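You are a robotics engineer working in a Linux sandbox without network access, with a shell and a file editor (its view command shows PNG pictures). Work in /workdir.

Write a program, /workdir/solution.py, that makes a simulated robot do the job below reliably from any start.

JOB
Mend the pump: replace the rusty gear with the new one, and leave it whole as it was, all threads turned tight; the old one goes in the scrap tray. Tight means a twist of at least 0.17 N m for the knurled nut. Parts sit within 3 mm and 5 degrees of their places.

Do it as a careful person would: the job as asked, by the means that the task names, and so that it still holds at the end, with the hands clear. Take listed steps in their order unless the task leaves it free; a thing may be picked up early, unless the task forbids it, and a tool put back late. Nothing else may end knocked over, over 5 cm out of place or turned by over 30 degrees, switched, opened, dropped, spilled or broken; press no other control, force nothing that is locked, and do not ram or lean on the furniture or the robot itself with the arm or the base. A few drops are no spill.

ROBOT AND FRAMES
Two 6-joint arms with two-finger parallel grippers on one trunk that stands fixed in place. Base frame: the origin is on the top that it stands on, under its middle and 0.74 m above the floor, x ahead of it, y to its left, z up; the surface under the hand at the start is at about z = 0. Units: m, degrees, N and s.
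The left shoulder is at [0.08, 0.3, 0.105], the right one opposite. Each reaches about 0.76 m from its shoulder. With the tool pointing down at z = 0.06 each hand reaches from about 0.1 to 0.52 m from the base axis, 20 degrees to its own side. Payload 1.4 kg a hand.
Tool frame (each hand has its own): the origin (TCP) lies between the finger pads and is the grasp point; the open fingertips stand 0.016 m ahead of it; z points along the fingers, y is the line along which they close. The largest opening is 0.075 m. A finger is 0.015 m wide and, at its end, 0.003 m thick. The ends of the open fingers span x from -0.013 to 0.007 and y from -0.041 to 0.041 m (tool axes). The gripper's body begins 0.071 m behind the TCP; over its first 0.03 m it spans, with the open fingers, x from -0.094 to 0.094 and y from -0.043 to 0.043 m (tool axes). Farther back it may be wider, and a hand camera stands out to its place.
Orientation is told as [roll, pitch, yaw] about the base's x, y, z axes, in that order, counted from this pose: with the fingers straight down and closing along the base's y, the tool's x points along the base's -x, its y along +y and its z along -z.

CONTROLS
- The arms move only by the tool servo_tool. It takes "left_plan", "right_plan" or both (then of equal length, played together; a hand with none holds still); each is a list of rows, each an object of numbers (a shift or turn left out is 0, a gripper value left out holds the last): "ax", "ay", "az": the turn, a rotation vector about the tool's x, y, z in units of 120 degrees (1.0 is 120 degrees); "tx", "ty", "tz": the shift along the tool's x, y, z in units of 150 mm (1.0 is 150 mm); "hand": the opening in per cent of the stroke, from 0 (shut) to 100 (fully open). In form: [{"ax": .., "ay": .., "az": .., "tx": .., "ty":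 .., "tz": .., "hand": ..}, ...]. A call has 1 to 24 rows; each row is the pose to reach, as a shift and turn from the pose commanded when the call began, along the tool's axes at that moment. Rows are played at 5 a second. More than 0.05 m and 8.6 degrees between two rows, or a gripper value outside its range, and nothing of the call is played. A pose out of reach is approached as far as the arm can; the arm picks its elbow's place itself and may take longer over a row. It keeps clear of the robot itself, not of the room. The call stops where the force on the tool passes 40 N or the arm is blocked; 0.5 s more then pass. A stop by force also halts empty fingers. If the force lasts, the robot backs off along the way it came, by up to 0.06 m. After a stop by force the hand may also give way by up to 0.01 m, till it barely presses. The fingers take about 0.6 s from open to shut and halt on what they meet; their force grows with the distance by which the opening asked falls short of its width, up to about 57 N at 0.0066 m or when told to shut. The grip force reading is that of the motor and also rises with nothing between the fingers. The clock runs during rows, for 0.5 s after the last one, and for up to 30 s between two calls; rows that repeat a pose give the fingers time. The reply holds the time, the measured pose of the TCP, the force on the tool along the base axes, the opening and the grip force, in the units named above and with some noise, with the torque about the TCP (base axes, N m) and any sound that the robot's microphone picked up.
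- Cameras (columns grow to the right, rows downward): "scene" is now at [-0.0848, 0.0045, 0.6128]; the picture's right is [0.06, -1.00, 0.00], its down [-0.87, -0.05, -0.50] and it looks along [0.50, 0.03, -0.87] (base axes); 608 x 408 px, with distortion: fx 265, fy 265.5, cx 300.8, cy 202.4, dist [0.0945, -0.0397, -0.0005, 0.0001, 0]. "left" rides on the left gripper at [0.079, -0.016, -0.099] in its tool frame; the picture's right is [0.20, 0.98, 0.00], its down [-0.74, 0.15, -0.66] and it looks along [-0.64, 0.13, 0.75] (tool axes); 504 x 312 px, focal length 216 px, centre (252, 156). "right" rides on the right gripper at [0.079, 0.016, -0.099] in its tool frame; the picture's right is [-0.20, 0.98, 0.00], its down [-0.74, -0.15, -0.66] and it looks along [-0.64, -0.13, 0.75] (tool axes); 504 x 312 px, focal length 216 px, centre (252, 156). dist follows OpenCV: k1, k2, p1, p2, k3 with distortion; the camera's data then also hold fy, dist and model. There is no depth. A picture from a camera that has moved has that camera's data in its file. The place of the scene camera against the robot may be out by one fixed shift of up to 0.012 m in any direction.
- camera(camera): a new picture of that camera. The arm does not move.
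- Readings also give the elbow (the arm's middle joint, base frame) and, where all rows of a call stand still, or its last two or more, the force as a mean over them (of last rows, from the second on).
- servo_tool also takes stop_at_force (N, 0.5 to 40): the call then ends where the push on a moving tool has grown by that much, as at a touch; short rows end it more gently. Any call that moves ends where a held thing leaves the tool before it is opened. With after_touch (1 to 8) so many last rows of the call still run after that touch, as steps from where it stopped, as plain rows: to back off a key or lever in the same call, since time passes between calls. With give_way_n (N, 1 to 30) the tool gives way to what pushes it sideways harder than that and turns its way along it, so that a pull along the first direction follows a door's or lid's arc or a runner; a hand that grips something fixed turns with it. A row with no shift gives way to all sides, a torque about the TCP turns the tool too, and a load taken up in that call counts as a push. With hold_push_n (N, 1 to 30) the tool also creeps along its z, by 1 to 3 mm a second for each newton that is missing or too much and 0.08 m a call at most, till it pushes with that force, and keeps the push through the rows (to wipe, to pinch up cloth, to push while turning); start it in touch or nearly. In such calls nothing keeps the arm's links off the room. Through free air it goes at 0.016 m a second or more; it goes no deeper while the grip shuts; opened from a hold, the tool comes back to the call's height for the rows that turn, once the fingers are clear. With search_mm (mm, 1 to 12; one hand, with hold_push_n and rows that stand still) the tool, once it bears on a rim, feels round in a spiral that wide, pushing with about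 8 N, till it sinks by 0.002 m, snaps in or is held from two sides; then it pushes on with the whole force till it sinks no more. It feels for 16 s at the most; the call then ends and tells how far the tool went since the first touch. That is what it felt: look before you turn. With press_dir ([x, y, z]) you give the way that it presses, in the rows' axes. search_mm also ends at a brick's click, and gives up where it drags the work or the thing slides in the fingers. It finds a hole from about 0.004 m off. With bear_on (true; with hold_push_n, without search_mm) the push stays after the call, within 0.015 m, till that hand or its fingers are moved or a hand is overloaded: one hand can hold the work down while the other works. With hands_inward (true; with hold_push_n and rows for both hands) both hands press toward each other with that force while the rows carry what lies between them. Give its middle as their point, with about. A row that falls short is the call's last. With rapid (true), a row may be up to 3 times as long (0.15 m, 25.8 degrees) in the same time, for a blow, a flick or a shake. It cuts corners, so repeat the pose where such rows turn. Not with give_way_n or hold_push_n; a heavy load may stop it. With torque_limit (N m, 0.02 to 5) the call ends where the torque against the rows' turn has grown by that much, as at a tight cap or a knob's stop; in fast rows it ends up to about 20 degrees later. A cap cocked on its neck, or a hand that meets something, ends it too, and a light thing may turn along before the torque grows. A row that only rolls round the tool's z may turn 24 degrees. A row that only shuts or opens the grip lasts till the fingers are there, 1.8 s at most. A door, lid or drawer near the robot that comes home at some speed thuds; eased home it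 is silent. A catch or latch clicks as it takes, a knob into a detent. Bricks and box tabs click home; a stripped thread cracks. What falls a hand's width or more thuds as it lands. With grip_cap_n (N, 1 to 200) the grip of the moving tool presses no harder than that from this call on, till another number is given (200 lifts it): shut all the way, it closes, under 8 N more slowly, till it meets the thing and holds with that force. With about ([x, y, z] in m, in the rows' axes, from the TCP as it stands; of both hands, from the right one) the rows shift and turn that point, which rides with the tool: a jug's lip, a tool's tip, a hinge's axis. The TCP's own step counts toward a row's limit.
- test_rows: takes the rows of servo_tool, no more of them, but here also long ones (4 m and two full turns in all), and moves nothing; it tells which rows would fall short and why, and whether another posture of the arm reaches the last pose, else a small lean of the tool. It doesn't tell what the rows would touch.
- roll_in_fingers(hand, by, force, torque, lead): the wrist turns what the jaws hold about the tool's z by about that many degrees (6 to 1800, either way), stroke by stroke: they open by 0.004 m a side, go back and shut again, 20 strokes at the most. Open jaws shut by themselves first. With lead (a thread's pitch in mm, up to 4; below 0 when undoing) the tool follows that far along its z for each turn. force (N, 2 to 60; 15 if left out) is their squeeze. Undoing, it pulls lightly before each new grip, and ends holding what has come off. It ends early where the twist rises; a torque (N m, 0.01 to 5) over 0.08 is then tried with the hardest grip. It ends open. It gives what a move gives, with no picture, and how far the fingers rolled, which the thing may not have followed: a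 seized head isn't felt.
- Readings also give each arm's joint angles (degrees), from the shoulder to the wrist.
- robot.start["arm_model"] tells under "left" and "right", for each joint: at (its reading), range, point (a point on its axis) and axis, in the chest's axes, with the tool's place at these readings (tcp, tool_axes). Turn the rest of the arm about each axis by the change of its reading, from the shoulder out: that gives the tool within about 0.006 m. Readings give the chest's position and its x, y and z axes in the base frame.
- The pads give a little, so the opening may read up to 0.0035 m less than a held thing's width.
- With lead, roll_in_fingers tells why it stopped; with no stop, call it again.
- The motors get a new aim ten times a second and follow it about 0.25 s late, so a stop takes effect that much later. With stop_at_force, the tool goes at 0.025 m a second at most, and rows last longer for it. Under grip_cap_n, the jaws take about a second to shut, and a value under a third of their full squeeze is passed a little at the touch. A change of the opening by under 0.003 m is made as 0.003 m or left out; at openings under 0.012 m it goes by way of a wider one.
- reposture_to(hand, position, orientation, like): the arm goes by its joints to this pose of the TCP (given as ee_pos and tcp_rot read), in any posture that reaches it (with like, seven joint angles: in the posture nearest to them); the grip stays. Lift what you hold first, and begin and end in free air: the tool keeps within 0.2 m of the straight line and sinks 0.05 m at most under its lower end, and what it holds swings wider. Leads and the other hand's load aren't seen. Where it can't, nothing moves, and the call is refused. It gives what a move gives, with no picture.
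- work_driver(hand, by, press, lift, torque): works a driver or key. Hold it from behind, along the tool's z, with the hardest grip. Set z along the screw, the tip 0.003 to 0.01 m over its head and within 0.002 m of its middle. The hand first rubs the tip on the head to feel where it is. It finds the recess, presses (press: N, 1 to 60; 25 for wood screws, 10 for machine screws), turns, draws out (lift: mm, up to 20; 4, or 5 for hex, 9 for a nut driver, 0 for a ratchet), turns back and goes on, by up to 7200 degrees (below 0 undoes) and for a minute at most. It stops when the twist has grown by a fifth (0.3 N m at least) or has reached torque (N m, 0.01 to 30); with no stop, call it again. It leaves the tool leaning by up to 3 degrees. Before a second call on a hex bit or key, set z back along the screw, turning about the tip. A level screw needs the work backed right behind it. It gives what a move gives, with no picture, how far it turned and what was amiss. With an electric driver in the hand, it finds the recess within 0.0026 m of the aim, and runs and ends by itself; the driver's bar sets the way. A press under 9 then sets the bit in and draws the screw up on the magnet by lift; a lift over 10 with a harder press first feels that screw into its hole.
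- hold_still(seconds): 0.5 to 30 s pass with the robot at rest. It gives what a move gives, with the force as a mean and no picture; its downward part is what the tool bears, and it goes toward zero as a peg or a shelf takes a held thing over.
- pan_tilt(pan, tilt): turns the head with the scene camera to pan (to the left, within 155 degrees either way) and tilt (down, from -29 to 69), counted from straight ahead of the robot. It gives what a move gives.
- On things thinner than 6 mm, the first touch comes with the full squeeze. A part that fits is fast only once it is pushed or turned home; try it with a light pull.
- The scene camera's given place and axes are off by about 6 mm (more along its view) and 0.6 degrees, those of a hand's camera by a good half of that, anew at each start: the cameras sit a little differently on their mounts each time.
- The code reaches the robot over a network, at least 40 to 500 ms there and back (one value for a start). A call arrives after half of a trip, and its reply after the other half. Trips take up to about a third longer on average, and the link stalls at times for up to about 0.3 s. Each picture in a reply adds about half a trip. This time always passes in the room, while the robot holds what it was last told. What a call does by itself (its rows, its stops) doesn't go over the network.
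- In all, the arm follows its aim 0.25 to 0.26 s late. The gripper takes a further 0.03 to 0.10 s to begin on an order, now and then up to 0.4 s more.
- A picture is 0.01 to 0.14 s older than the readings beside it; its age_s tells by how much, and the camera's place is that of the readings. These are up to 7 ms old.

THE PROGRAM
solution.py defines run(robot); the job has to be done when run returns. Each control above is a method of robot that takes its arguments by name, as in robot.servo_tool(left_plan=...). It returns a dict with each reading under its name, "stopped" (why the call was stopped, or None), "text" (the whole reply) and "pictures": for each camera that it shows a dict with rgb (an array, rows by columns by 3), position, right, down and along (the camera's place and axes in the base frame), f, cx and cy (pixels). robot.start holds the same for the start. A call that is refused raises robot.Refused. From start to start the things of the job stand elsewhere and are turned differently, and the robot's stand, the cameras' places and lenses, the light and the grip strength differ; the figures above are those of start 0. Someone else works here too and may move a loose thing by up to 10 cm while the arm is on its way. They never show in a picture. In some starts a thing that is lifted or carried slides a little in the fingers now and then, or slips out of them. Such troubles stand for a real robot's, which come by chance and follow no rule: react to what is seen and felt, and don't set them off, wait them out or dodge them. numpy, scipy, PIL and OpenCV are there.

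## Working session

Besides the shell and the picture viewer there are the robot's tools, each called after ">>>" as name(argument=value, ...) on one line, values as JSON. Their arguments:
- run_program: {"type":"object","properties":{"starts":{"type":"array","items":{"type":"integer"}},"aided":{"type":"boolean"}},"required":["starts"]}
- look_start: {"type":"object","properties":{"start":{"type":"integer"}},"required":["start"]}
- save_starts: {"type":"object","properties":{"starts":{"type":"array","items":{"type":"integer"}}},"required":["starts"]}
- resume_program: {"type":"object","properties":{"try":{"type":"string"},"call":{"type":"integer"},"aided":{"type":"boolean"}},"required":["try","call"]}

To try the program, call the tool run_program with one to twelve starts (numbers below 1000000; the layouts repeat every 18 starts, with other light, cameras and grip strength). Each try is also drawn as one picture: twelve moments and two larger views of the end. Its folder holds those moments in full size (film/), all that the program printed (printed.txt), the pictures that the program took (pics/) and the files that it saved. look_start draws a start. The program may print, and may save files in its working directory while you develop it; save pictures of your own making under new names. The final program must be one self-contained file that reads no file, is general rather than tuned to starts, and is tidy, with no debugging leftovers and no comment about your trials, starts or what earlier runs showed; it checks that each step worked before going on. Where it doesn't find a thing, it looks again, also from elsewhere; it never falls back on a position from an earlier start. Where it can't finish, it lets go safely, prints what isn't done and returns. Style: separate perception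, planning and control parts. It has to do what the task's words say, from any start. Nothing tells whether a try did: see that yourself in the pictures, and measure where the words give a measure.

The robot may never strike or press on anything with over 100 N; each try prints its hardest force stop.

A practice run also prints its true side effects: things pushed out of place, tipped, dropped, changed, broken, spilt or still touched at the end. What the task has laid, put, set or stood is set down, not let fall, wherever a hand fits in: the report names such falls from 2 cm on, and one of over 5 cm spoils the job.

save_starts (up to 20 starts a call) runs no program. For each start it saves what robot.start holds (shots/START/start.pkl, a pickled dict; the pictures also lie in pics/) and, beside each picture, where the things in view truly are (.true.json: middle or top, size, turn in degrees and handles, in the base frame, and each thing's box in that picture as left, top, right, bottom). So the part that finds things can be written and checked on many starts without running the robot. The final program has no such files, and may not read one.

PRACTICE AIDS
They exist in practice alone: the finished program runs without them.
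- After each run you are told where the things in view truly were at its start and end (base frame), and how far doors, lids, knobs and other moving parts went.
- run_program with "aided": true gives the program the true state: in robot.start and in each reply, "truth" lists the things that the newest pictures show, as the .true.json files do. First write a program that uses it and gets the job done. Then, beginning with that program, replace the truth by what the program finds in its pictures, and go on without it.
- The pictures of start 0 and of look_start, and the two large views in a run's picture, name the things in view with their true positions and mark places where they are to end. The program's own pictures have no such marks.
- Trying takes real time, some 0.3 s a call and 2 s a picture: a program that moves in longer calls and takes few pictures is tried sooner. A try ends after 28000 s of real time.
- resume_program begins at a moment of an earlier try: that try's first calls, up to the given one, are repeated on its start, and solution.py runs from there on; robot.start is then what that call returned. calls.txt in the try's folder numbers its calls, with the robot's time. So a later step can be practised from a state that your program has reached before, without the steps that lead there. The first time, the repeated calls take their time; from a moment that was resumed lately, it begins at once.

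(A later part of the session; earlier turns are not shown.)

>>> run_program(starts=[2,6,7,8,9,10,11,12,13,14,15,16], aided=true)

```text
start 2: the program ran to its end; ended at 742 s after 404 calls; force stops 0; side effects: none; picture: runs/025_start2/film.png
truly, at the start (base frame, m): new gear middle [0.362, 0.007, 0.018], turned 58.0 degrees; brass wear plate middle [0.34, 0.15, 0.049], turned -90.0 degrees; pump cover middle [0.34, 0.15, 0.062], turned -90.0 degrees; knurled nut middle [0.34, 0.2, 0.073], turned -90.0 degrees; knurled nut middle [0.34, 0.1, 0.073], turned -90.0 degrees; drive sprocket middle [0.34, 0.165, 0.079], turned -90.0 degrees; scrap tray top [0.36, -0.16, 0.004], turned -90.0 degrees; ribbed rest middle [0.37, 0.385, 0.009], turned -90.0 degrees; scrap tray middle [0.36, -0.16, 0.015], turned -90.0 degrees; leaflet middle [0.632, 0.069, 0.133], turned -91.0 degrees
truly, at the end (base frame, m): long drive gear middle [0.34, 0.165, 0.056], turned -90.0 degrees; brass wear plate middle [0.34, 0.15, 0.049], turned -90.0 degrees; pump cover middle [0.34, 0.151, 0.062], turned -90.0 degrees; knurled nut middle [0.34, 0.2, 0.073], turned 50.0 degrees; knurled nut middle [0.34, 0.1, 0.073], turned -161.0 degrees; drive sprocket middle [0.34, 0.165, 0.079], turned -90.0 degrees; rusty gear middle [0.33, -0.145, 0.022], turned -4.0 degrees; scrap tray top [0.36, -0.16, 0.004], turned -90.0 degrees; ribbed rest middle [0.37, 0.385, 0.009], turned -90.0 degrees; scrap tray middle [0.36, -0.16, 0.015], turned -90.0 degrees; leaflet middle [0.632, 0.069, 0.133], turned -91.0 degrees

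start 6: the program ran to its end; ended at 47 s after 29 calls; force stops 0; side effects: none; picture: runs/025_start6/film.png
truly, at the start (base frame, m): new gear middle [0.287, -0.022, 0.018], turned -128.0 degrees; brass wear plate middle [0.29, 0.15, 0.049], turned -90.0 degrees; pump cover middle [0.29, 0.15, 0.062], turned -90.0 degrees; knurled nut middle [0.29, 0.2, 0.073], turned -90.0 degrees; knurled nut middle [0.29, 0.1, 0.073], turned -90.0 degrees; drive sprocket middle [0.29, 0.165, 0.079], turned -90.0 degrees; scrap tray top [0.31, -0.16, 0.004], turned -90.0 degrees; ribbed rest middle [0.32, 0.385, 0.009], turned -90.0 degrees; leaflet middle [0.519, 0.154, 0.133], turned -90.0 degrees; scrap tray middle [0.31, -0.16, 0.015], turned -90.0 degrees
truly, at the end (base frame, m): 
TROUBLE at 3 take off the sprocket the sprocket slipped from the fingers

start 7: the program ran to its end; ended at 319 s after 143 calls; force stops 0; side effects: none; picture: runs/025_start7/film.png
truly, at the start (base frame, m): new gear middle [0.38, 0.1, 0.018], turned 161.0 degrees; brass wear plate middle [0.29, 0.15, 0.049], turned -90.0 degrees; pump cover middle [0.29, 0.15, 0.062], turned -90.0 degrees; knurled nut middle [0.29, 0.2, 0.073], turned -90.0 degrees; knurled nut middle [0.29, 0.1, 0.073], turned -90.0 degrees; drive sprocket middle [0.29, 0.165, 0.079], turned -90.0 degrees; scrap tray top [0.31, -0.16, 0.004], turned -90.0 degrees; leaflet middle [0.527, 0.274, 0.133], turned -88.0 degrees; ribbed rest middle [0.32, 0.385, 0.009], turned -90.0 degrees; scrap tray middle [0.31, -0.16, 0.015], turned -90.0 degrees
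truly, at the end (base frame, m): long drive gear middle [0.29, 0.165, 0.056], turned -91.0 degrees; new gear middle [0.38, 0.1, 0.018], turned 161.0 degrees; brass wear plate middle [0.29, 0.15, 0.049], turned -90.0 degrees; pump cover middle [0.277, 0.384, 0.028], turned -90.0 degrees; knurled nut middle [0.182, 0.065, 0.012], turned 23.0 degrees; knurled nut middle [0.206, 0.017, 0.012], turned 92.0 degrees; drive sprocket middle [0.183, 0.121, 0.006], turned -90.0 degrees; rusty gear middle [0.29, 0.135, 0.044], turned -72.0 degrees; scrap tray top [0.31, -0.16, 0.004], turned -90.0 degrees; ribbed rest middle [0.32, 0.385, 0.009], turned -90.0 degrees; leaflet middle [0.527, 0.274, 0.133], turned -88.0 degrees; scrap tray middle [0.31, -0.16, 0.015], turned -90.0 degrees
TROUBLE at 7 take off the wear plate the wear plate slipped from the fingers

start 8: the program ran to its end; ended at 814 s after 427 calls; force stops 0; side effects: none; picture: runs/025_start8/film.png
truly, at the start (base frame, m): new gear middle [0.279, 0.276, 0.018], turned -150.0 degrees; brass wear plate middle [0.34, 0.15, 0.049], turned -90.0 degrees; pump cover middle [0.34, 0.15, 0.062], turned -90.0 degrees; knurled nut middle [0.34, 0.2, 0.073], turned -90.0 degrees; knurled nut middle [0.34, 0.1, 0.073], turned -90.0 degrees; drive sprocket middle [0.34, 0.165, 0.079], turned -90.0 degrees; scrap tray top [0.36, -0.16, 0.004], turned -90.0 degrees; ribbed rest middle [0.37, 0.385, 0.009], turned -90.0 degrees; scrap tray middle [0.36, -0.16, 0.015], turned -90.0 degrees; leaflet middle [0.599, 0.185, 0.133], turned -93.0 degrees
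truly, at the end (base frame, m): long drive gear middle [0.34, 0.165, 0.056], turned -90.0 degrees; brass wear plate middle [0.34, 0.15, 0.049], turned -90.0 degrees; pump cover middle [0.339, 0.15, 0.062], turned -90.0 degrees; knurled nut middle [0.34, 0.2, 0.073], turned 65.0 degrees; knurled nut middle [0.34, 0.1, 0.073], turned 30.0 degrees; drive sprocket middle [0.34, 0.165, 0.079], turned -90.0 degrees; rusty gear middle [0.332, -0.144, 0.022], turned -5.0 degrees; scrap tray top [0.36, -0.16, 0.004], turned -90.0 degrees; ribbed rest middle [0.37, 0.385, 0.009], turned -90.0 degrees; leaflet middle [0.599, 0.185, 0.133], turned -93.0 degrees; scrap tray middle [0.36, -0.16, 0.015], turned -90.0 degrees

start 9: the program ran to its end; ended at 796 s after 422 calls; force stops 0; side effects: none; picture: runs/025_start9/film.png
truly, at the start (base frame, m): new gear middle [0.286, -0.159, 0.018], turned 51.0 degrees; brass wear plate middle [0.34, 0.05, 0.049], turned -90.0 degrees; pump cover middle [0.34, 0.05, 0.062], turned -90.0 degrees; knurled nut middle [0.34, 0.1, 0.073], turned -90.0 degrees; knurled nut middle [0.34, 0.0, 0.073], turned -90.0 degrees; drive sprocket middle [0.34, 0.065, 0.079], turned -90.0 degrees; scrap tray top [0.36, -0.26, 0.004], turned -90.0 degrees; ribbed rest middle [0.37, 0.285, 0.009], turned -90.0 degrees; scrap tray middle [0.36, -0.26, 0.015], turned -90.0 degrees; leaflet middle [0.623, 0.087, 0.133], turned -91.0 degrees
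truly, at the end (base frame, m): long drive gear middle [0.339, 0.065, 0.056], turned -90.0 degrees; brass wear plate middle [0.34, 0.05, 0.049], turned -90.0 degrees; pump cover middle [0.34, 0.05, 0.062], turned -90.0 degrees; knurled nut middle [0.34, 0.1, 0.073], turned -159.0 degrees; knurled nut middle [0.34, 0.0, 0.073], turned -171.0 degrees; drive sprocket middle [0.339, 0.065, 0.079], turned -90.0 degrees; rusty gear middle [0.332, -0.248, 0.022], turned -7.0 degrees; scrap tray top [0.36, -0.26, 0.004], turned -90.0 degrees; ribbed rest middle [0.37, 0.285, 0.009], turned -90.0 degrees; scrap tray middle [0.36, -0.26, 0.015], turned -90.0 degrees; leaflet middle [0.623, 0.087, 0.133], turned -91.0 degrees

start 10: the program ran to its end; ended at 176 s after 67 calls; force stops 0; side effects: none; picture: runs/025_start10/film.png
truly, at the start (base frame, m): new gear middle [0.294, 0.01, 0.018], turned 116.0 degrees; brass wear plate middle [0.34, 0.15, 0.049], turned -90.0 degrees; pump cover middle [0.34, 0.15, 0.062], turned -90.0 degrees; knurled nut middle [0.34, 0.2, 0.073], turned -90.0 degrees; knurled nut middle [0.34, 0.1, 0.073], turned -90.0 degrees; drive sprocket middle [0.34, 0.165, 0.079], turned -90.0 degrees; scrap tray top [0.36, -0.16, 0.004], turned -90.0 degrees; ribbed rest middle [0.37, 0.385, 0.009], turned -90.0 degrees; scrap tray middle [0.36, -0.16, 0.015], turned -90.0 degrees; leaflet middle [0.629, 0.093, 0.133], turned -98.0 degrees
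truly, at the end (base frame, m): long drive gear middle [0.34, 0.165, 0.056], turned -90.0 degrees; new gear middle [0.294, 0.01, 0.018], turned 116.0 degrees; brass wear plate middle [0.34, 0.15, 0.049], turned -90.0 degrees; pump cover middle [0.34, 0.15, 0.062], turned -90.0 degrees; knurled nut middle [0.34, 0.1, 0.073], turned -90.0 degrees; drive sprocket middle [0.227, 0.158, 0.006], turned -90.0 degrees; scrap tray top [0.36, -0.16, 0.004], turned -90.0 degrees; ribbed rest middle [0.37, 0.385, 0.009], turned -90.0 degrees; scrap tray middle [0.36, -0.16, 0.015], turned -90.0 degrees; leaflet middle [0.629, 0.093, 0.133], turned -98.0 degrees
TROUBLE at 4 take off the first nut the first nut slipped from the fingers

start 11: the program ran to its end; ended at 764 s after 421 calls; force stops 0; side effects: none; picture: runs/025_start11/film.png
truly, at the start (base frame, m): new gear middle [0.308, -0.04, 0.018], turned -119.0 degrees; brass wear plate middle [0.34, 0.15, 0.049], turned -90.0 degrees; pump cover middle [0.34, 0.15, 0.062], turned -90.0 degrees; knurled nut middle [0.34, 0.2, 0.073], turned -90.0 degrees; knurled nut middle [0.34, 0.1, 0.073], turned -90.0 degrees; drive sprocket middle [0.34, 0.165, 0.079], turned -90.0 degrees; scrap tray top [0.36, -0.16, 0.004], turned -90.0 degrees; ribbed rest middle [0.37, 0.385, 0.009], turned -90.0 degrees; scrap tray middle [0.36, -0.16, 0.015], turned -90.0 degrees; leaflet middle [0.584, 0.05, 0.133], turned -86.0 degrees
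truly, at the end (base frame, m): long drive gear middle [0.34, 0.165, 0.056], turned -89.0 degrees; brass wear plate middle [0.34, 0.151, 0.049], turned -90.0 degrees; pump cover middle [0.339, 0.15, 0.062], turned -90.0 degrees; knurled nut middle [0.34, 0.2, 0.073], turned 172.0 degrees; knurled nut middle [0.34, 0.1, 0.073], turned 22.0 degrees; drive sprocket middle [0.34, 0.165, 0.079], turned -90.0 degrees; rusty gear middle [0.329, -0.143, 0.022], turned -4.0 degrees; scrap tray top [0.36, -0.16, 0.004], turned -90.0 degrees; ribbed rest middle [0.37, 0.385, 0.009], turned -90.0 degrees; leaflet middle [0.584, 0.05, 0.133], turned -86.0 degrees; scrap tray middle [0.36, -0.16, 0.015], turned -90.0 degrees

start 12: the program ran to its end; ended at 801 s after 429 calls; force stops 0; side effects: op nut1 is still touched; picture: runs/025_start12/film.png
truly, at the start (base frame, m): new gear middle [0.208, 0.023, 0.018], turned -103.0 degrees; brass wear plate middle [0.34, 0.05, 0.049], turned -90.0 degrees; pump cover middle [0.34, 0.05, 0.062], turned -90.0 degrees; knurled nut middle [0.34, 0.1, 0.073], turned -90.0 degrees; knurled nut middle [0.34, 0.0, 0.073], turned -90.0 degrees; drive sprocket middle [0.34, 0.065, 0.079], turned -90.0 degrees; scrap tray top [0.376, -0.121, 0.004], turned -178.0 degrees; ribbed rest middle [0.37, 0.285, 0.009], turned -90.0 degrees; scrap tray middle [0.376, -0.121, 0.015], turned -178.0 degrees; leaflet middle [0.583, 0.102, 0.133], turned -88.0 degrees
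truly, at the end (base frame, m): long drive gear middle [0.34, 0.065, 0.056], turned -90.0 degrees; brass wear plate middle [0.34, 0.05, 0.049], turned -90.0 degrees; pump cover middle [0.34, 0.05, 0.062], turned -90.0 degrees; knurled nut middle [0.34, 0.1, 0.073], turned 16.0 degrees; knurled nut middle [0.34, 0.0, 0.074], turned -81.0 degrees; drive sprocket middle [0.229, 0.091, 0.006], turned -91.0 degrees; rusty gear middle [0.36, -0.09, 0.022], turned 2.0 degrees; scrap tray top [0.376, -0.121, 0.004], turned -178.0 degrees; scrap tray middle [0.376, -0.121, 0.015], turned -178.0 degrees; leaflet middle [0.583, 0.102, 0.133], turned -88.0 degrees; ribbed rest middle [0.37, 0.285, 0.009], turned -90.0 degrees
TROUBLE at 13 screw on the second nut the second nut does not get tight

start 13: the program ran to its end; ended at 283 s after 116 calls; force stops 0; side effects: op cover is still touched; picture: runs/025_start13/film.png
truly, at the start (base frame, m): long drive gear middle [0.34, 0.165, 0.056], turned -90.0 degrees; new gear middle [0.25, -0.045, 0.018], turned -71.0 degrees; brass wear plate middle [0.34, 0.15, 0.049], turned -90.0 degrees; pump cover middle [0.34, 0.15, 0.062], turned -90.0 degrees; knurled nut middle [0.34, 0.2, 0.073], turned -90.0 degrees; knurled nut middle [0.34, 0.1, 0.073], turned -90.0 degrees; drive sprocket middle [0.34, 0.165, 0.079], turned -90.0 degrees; scrap tray top [0.36, -0.16, 0.004], turned -90.0 degrees; ribbed rest middle [0.37, 0.385, 0.009], turned -90.0 degrees; scrap tray middle [0.36, -0.16, 0.015], turned -90.0 degrees; leaflet middle [0.56, 0.023, 0.133], turned -93.0 degrees
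truly, at the end (base frame, m): long drive gear middle [0.34, 0.165, 0.056], turned -90.0 degrees; new gear middle [0.25, -0.045, 0.018], turned -71.0 degrees; brass wear plate middle [0.34, 0.15, 0.049], turned -90.0 degrees; pump cover middle [0.33, 0.379, 0.053], turned 91.0 degrees; knurled nut middle [0.232, 0.095, 0.012], turned 26.0 degrees; knurled nut middle [0.171, 0.131, 0.012], turned -81.0 degrees; drive sprocket middle [0.229, 0.153, 0.006], turned -90.0 degrees; rusty gear middle [0.34, 0.135, 0.044], turned -72.0 degrees; scrap tray top [0.36, -0.16, 0.004], turned -90.0 degrees; ribbed rest middle [0.37, 0.385, 0.009], turned -90.0 degrees; scrap tray middle [0.36, -0.16, 0.015], turned -90.0 degrees; leaflet middle [0.56, 0.023, 0.133], turned -93.0 degrees
TROUBLE at 6 take off the cover a pose is out of reach

start 14: the program ran to its end; ended at 770 s after 406 calls; force stops 0; side effects: none; picture: runs/025_start14/film.png
truly, at the start (base frame, m): new gear middle [0.187, 0.044, 0.018], turned 98.0 degrees; brass wear plate middle [0.34, 0.15, 0.049], turned -90.0 degrees; pump cover middle [0.34, 0.15, 0.062], turned -90.0 degrees; knurled nut middle [0.34, 0.2, 0.073], turned -90.0 degrees; knurled nut middle [0.34, 0.1, 0.073], turned -90.0 degrees; drive sprocket middle [0.34, 0.165, 0.079], turned -90.0 degrees; scrap tray top [0.36, -0.16, 0.004], turned -90.0 degrees; ribbed rest middle [0.37, 0.385, 0.009], turned -90.0 degrees; scrap tray middle [0.36, -0.16, 0.015], turned -90.0 degrees; leaflet middle [0.624, 0.267, 0.133], turned -91.0 degrees
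truly, at the end (base frame, m): long drive gear middle [0.34, 0.165, 0.056], turned -90.0 degrees; brass wear plate middle [0.34, 0.15, 0.049], turned -90.0 degrees; pump cover middle [0.34, 0.15, 0.062], turned -90.0 degrees; knurled nut middle [0.34, 0.2, 0.073], turned 174.0 degrees; knurled nut middle [0.34, 0.1, 0.073], turned 43.0 degrees; drive sprocket middle [0.34, 0.165, 0.079], turned -90.0 degrees; rusty gear middle [0.332, -0.146, 0.022], turned -3.0 degrees; scrap tray top [0.36, -0.16, 0.004], turned -90.0 degrees; ribbed rest middle [0.37, 0.385, 0.009], turned -90.0 degrees; leaflet middle [0.624, 0.267, 0.133], turned -91.0 degrees; scrap tray middle [0.36, -0.16, 0.015], turned -90.0 degrees

start 15: the program ran to its end; ended at 813 s after 438 calls; force stops 0; side effects: none; picture: runs/025_start15/film.png
truly, at the start (base frame, m): new gear middle [0.245, -0.048, 0.018], turned -146.0 degrees; brass wear plate middle [0.34, 0.1, 0.049], turned -90.0 degrees; pump cover middle [0.34, 0.1, 0.062], turned -90.0 degrees; knurled nut middle [0.34, 0.15, 0.073], turned -90.0 degrees; knurled nut middle [0.34, 0.05, 0.073], turned -90.0 degrees; drive sprocket middle [0.34, 0.115, 0.079], turned -90.0 degrees; scrap tray top [0.36, -0.21, 0.004], turned -90.0 degrees; ribbed rest middle [0.37, 0.335, 0.009], turned -90.0 degrees; scrap tray middle [0.36, -0.21, 0.015], turned -90.0 degrees; leaflet middle [0.625, 0.015, 0.133], turned -97.0 degrees
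truly, at the end (base frame, m): long drive gear middle [0.34, 0.116, 0.056], turned -90.0 degrees; brass wear plate middle [0.34, 0.1, 0.049], turned -90.0 degrees; pump cover middle [0.34, 0.101, 0.062], turned -90.0 degrees; knurled nut middle [0.34, 0.15, 0.073], turned -160.0 degrees; knurled nut middle [0.34, 0.05, 0.073], turned 95.0 degrees; drive sprocket middle [0.34, 0.116, 0.079], turned -90.0 degrees; rusty gear middle [0.33, -0.199, 0.022], turned -7.0 degrees; scrap tray top [0.36, -0.21, 0.004], turned -90.0 degrees; ribbed rest middle [0.37, 0.335, 0.009], turned -90.0 degrees; scrap tray middle [0.36, -0.21, 0.015], turned -90.0 degrees; leaflet middle [0.625, 0.015, 0.133], turned -97.0 degrees

start 16: the program ran to its end; ended at 766 s after 389 calls; force stops 0; side effects: none; picture: runs/025_start16/film.png
truly, at the start (base frame, m): new gear middle [0.203, 0.134, 0.018], turned 157.0 degrees; brass wear plate middle [0.34, 0.15, 0.049], turned -90.0 degrees; pump cover middle [0.34, 0.15, 0.062], turned -90.0 degrees; knurled nut middle [0.34, 0.2, 0.073], turned -90.0 degrees; knurled nut middle [0.34, 0.1, 0.073], turned -90.0 degrees; drive sprocket middle [0.34, 0.165, 0.079], turned -90.0 degrees; scrap tray top [0.36, -0.16, 0.004], turned -90.0 degrees; ribbed rest middle [0.37, 0.385, 0.009], turned -90.0 degrees; scrap tray middle [0.36, -0.16, 0.015], turned -90.0 degrees; leaflet middle [0.599, 0.116, 0.133], turned -90.0 degrees
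truly, at the end (base frame, m): long drive gear middle [0.34, 0.165, 0.056], turned -90.0 degrees; brass wear plate middle [0.34, 0.15, 0.049], turned -90.0 degrees; pump cover middle [0.34, 0.15, 0.062], turned -90.0 degrees; knurled nut middle [0.34, 0.2, 0.073], turned 168.0 degrees; knurled nut middle [0.34, 0.1, 0.073], turned 147.0 degrees; drive sprocket middle [0.325, 0.164, 0.076], turned -83.0 degrees; rusty gear middle [0.333, -0.148, 0.022], turned -1.0 degrees; scrap tray top [0.36, -0.16, 0.004], turned -90.0 degrees; leaflet middle [0.599, 0.116, 0.133], turned -90.0 degrees; ribbed rest middle [0.37, 0.385, 0.009], turned -90.0 degrees; scrap tray middle [0.36, -0.16, 0.015], turned -90.0 degrees
TROUBLE at 14 click on the sprocket the sprocket slipped from the fingers
```

```bash
cd /workdir; for d in runs/025*; do echo "$d $(grep -c blocked $d/log.txt) blocked"; grep -E 'SLIP|STOP|TROUBLE|thud' $d/log.txt | cut -c1-170 | head -5; done
```

```text
runs/025_start10 0 blocked
62 STOP stopped in row 5 (left hand): the held thing left the tool; the commanded pose is now the measured one STOPPED:stopped in row 5 (left hand): the held thing left t
62 SLIPPED first nut 0.0 stopped in row 5 (left hand): the held thing left the tool; the commanded pose is now the measured one STOPPED:stopped in row 5 (left hand): the 
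62 TROUBLE the first nut slipped from the fingers  call last):
runs/025_start11 3 blocked
runs/025_start12 2 blocked
429 TROUBLE the second nut does not get tight Traceback (most recent call last):
runs/025_start13 0 blocked
116 TROUBLE a pose is out of reach   File "solution.py", line 1584, in lower
runs/025_start14 1 blocked
runs/025_start15 4 blocked
runs/025_start16 0 blocked
384 STOP stopped in row 14 (left hand): the held thing left the tool; the commanded pose is now the measured one STOPPED:stopped in row 14 (left hand): the held thing lef
384 SLIPPED sprocket 0.0 stopped in row 14 (left hand): the held thing left the tool; the commanded pose is now the measured one STOPPED:stopped in row 14 (left hand): th
384 TROUBLE the sprocket slipped from the fingers most recent call last):
runs/025_start2 1 blocked
runs/025_start6 0 blocked
24 STOP heard: pop | stopped in row 9 (left hand): the held thing left the tool; the commanded pose is now the measured one STOPPED:stopped in row 9 (left hand): the held
24 SLIPPED sprocket 0.0 heard: pop | stopped in row 9 (left hand): the held thing left the tool; the commanded pose is now the measured one STOPPED:stopped in row 9 (left
24 TROUBLE the sprocket slipped from the fingers _out
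runs/025_start7 0 blocked
138 STOP stopped in row 5 (left hand): the held thing left the tool; the commanded pose is now the measured one STOPPED:stopped in row 5 (left hand): the held thing left 
138 SLIPPED wear plate 0.0 stopped in row 5 (left hand): the held thing left the tool; the commanded pose is now the measured one STOPPED:stopped in row 5 (left hand): th
138 TROUBLE the wear plate slipped from the fingers ut
runs/025_start8 2 blocked
runs/025_start9 0 blocked
```

```bash
cd /workdir && ls src dev runs && wc -l src/*.py
```

```text
dev:
arm0.py
ba.py
base.py
build.sh
data.py
exp1.py
exp2.py
exp3.py
exp4.py
exp5.py
exp6.py
exp7.py
exp8.py
fake.py
fing.py
hooks.py
job0.py
kin.py
ld.py
m.py
mont.py
partsba.py
pumpba.py
rec.py
show.py
stiff.py
t_scene.py
util.py
vis.py

runs:
002_start2
003_start2
003_start6
004_start2
005_start2
006_start2
007_start2
008_start2
009_start2
010_start2
011_start2
012_start2
013_start2
016_start0
017_start0
018_start0
019_start0
020_start0
021_start0
022_start0
023_start1
023_start3
023_start4
023_start5
023_start7
023_start9
024_start5
025_start10
025_start11
025_start12
025_start13
025_start14
025_start15
025_start16
025_start2
025_start6
025_start7
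025_start8
025_start9

src:
a_math.py
b_shapes.py
c_models.py
d_view.py
d_z_find.py
e_arm.py
f_hand.py
g_plan.py
h_skills.py
i_job.py
  104 src/a_math.py
  143 src/b_shapes.py
  215 src/c_models.py
  212 src/d_view.py
  149 src/d_z_find.py
  129 src/e_arm.py
  189 src/f_hand.py
  182 src/g_plan.py
  481 src/h_skills.py
   37 src/i_job.py
 1841 total
```

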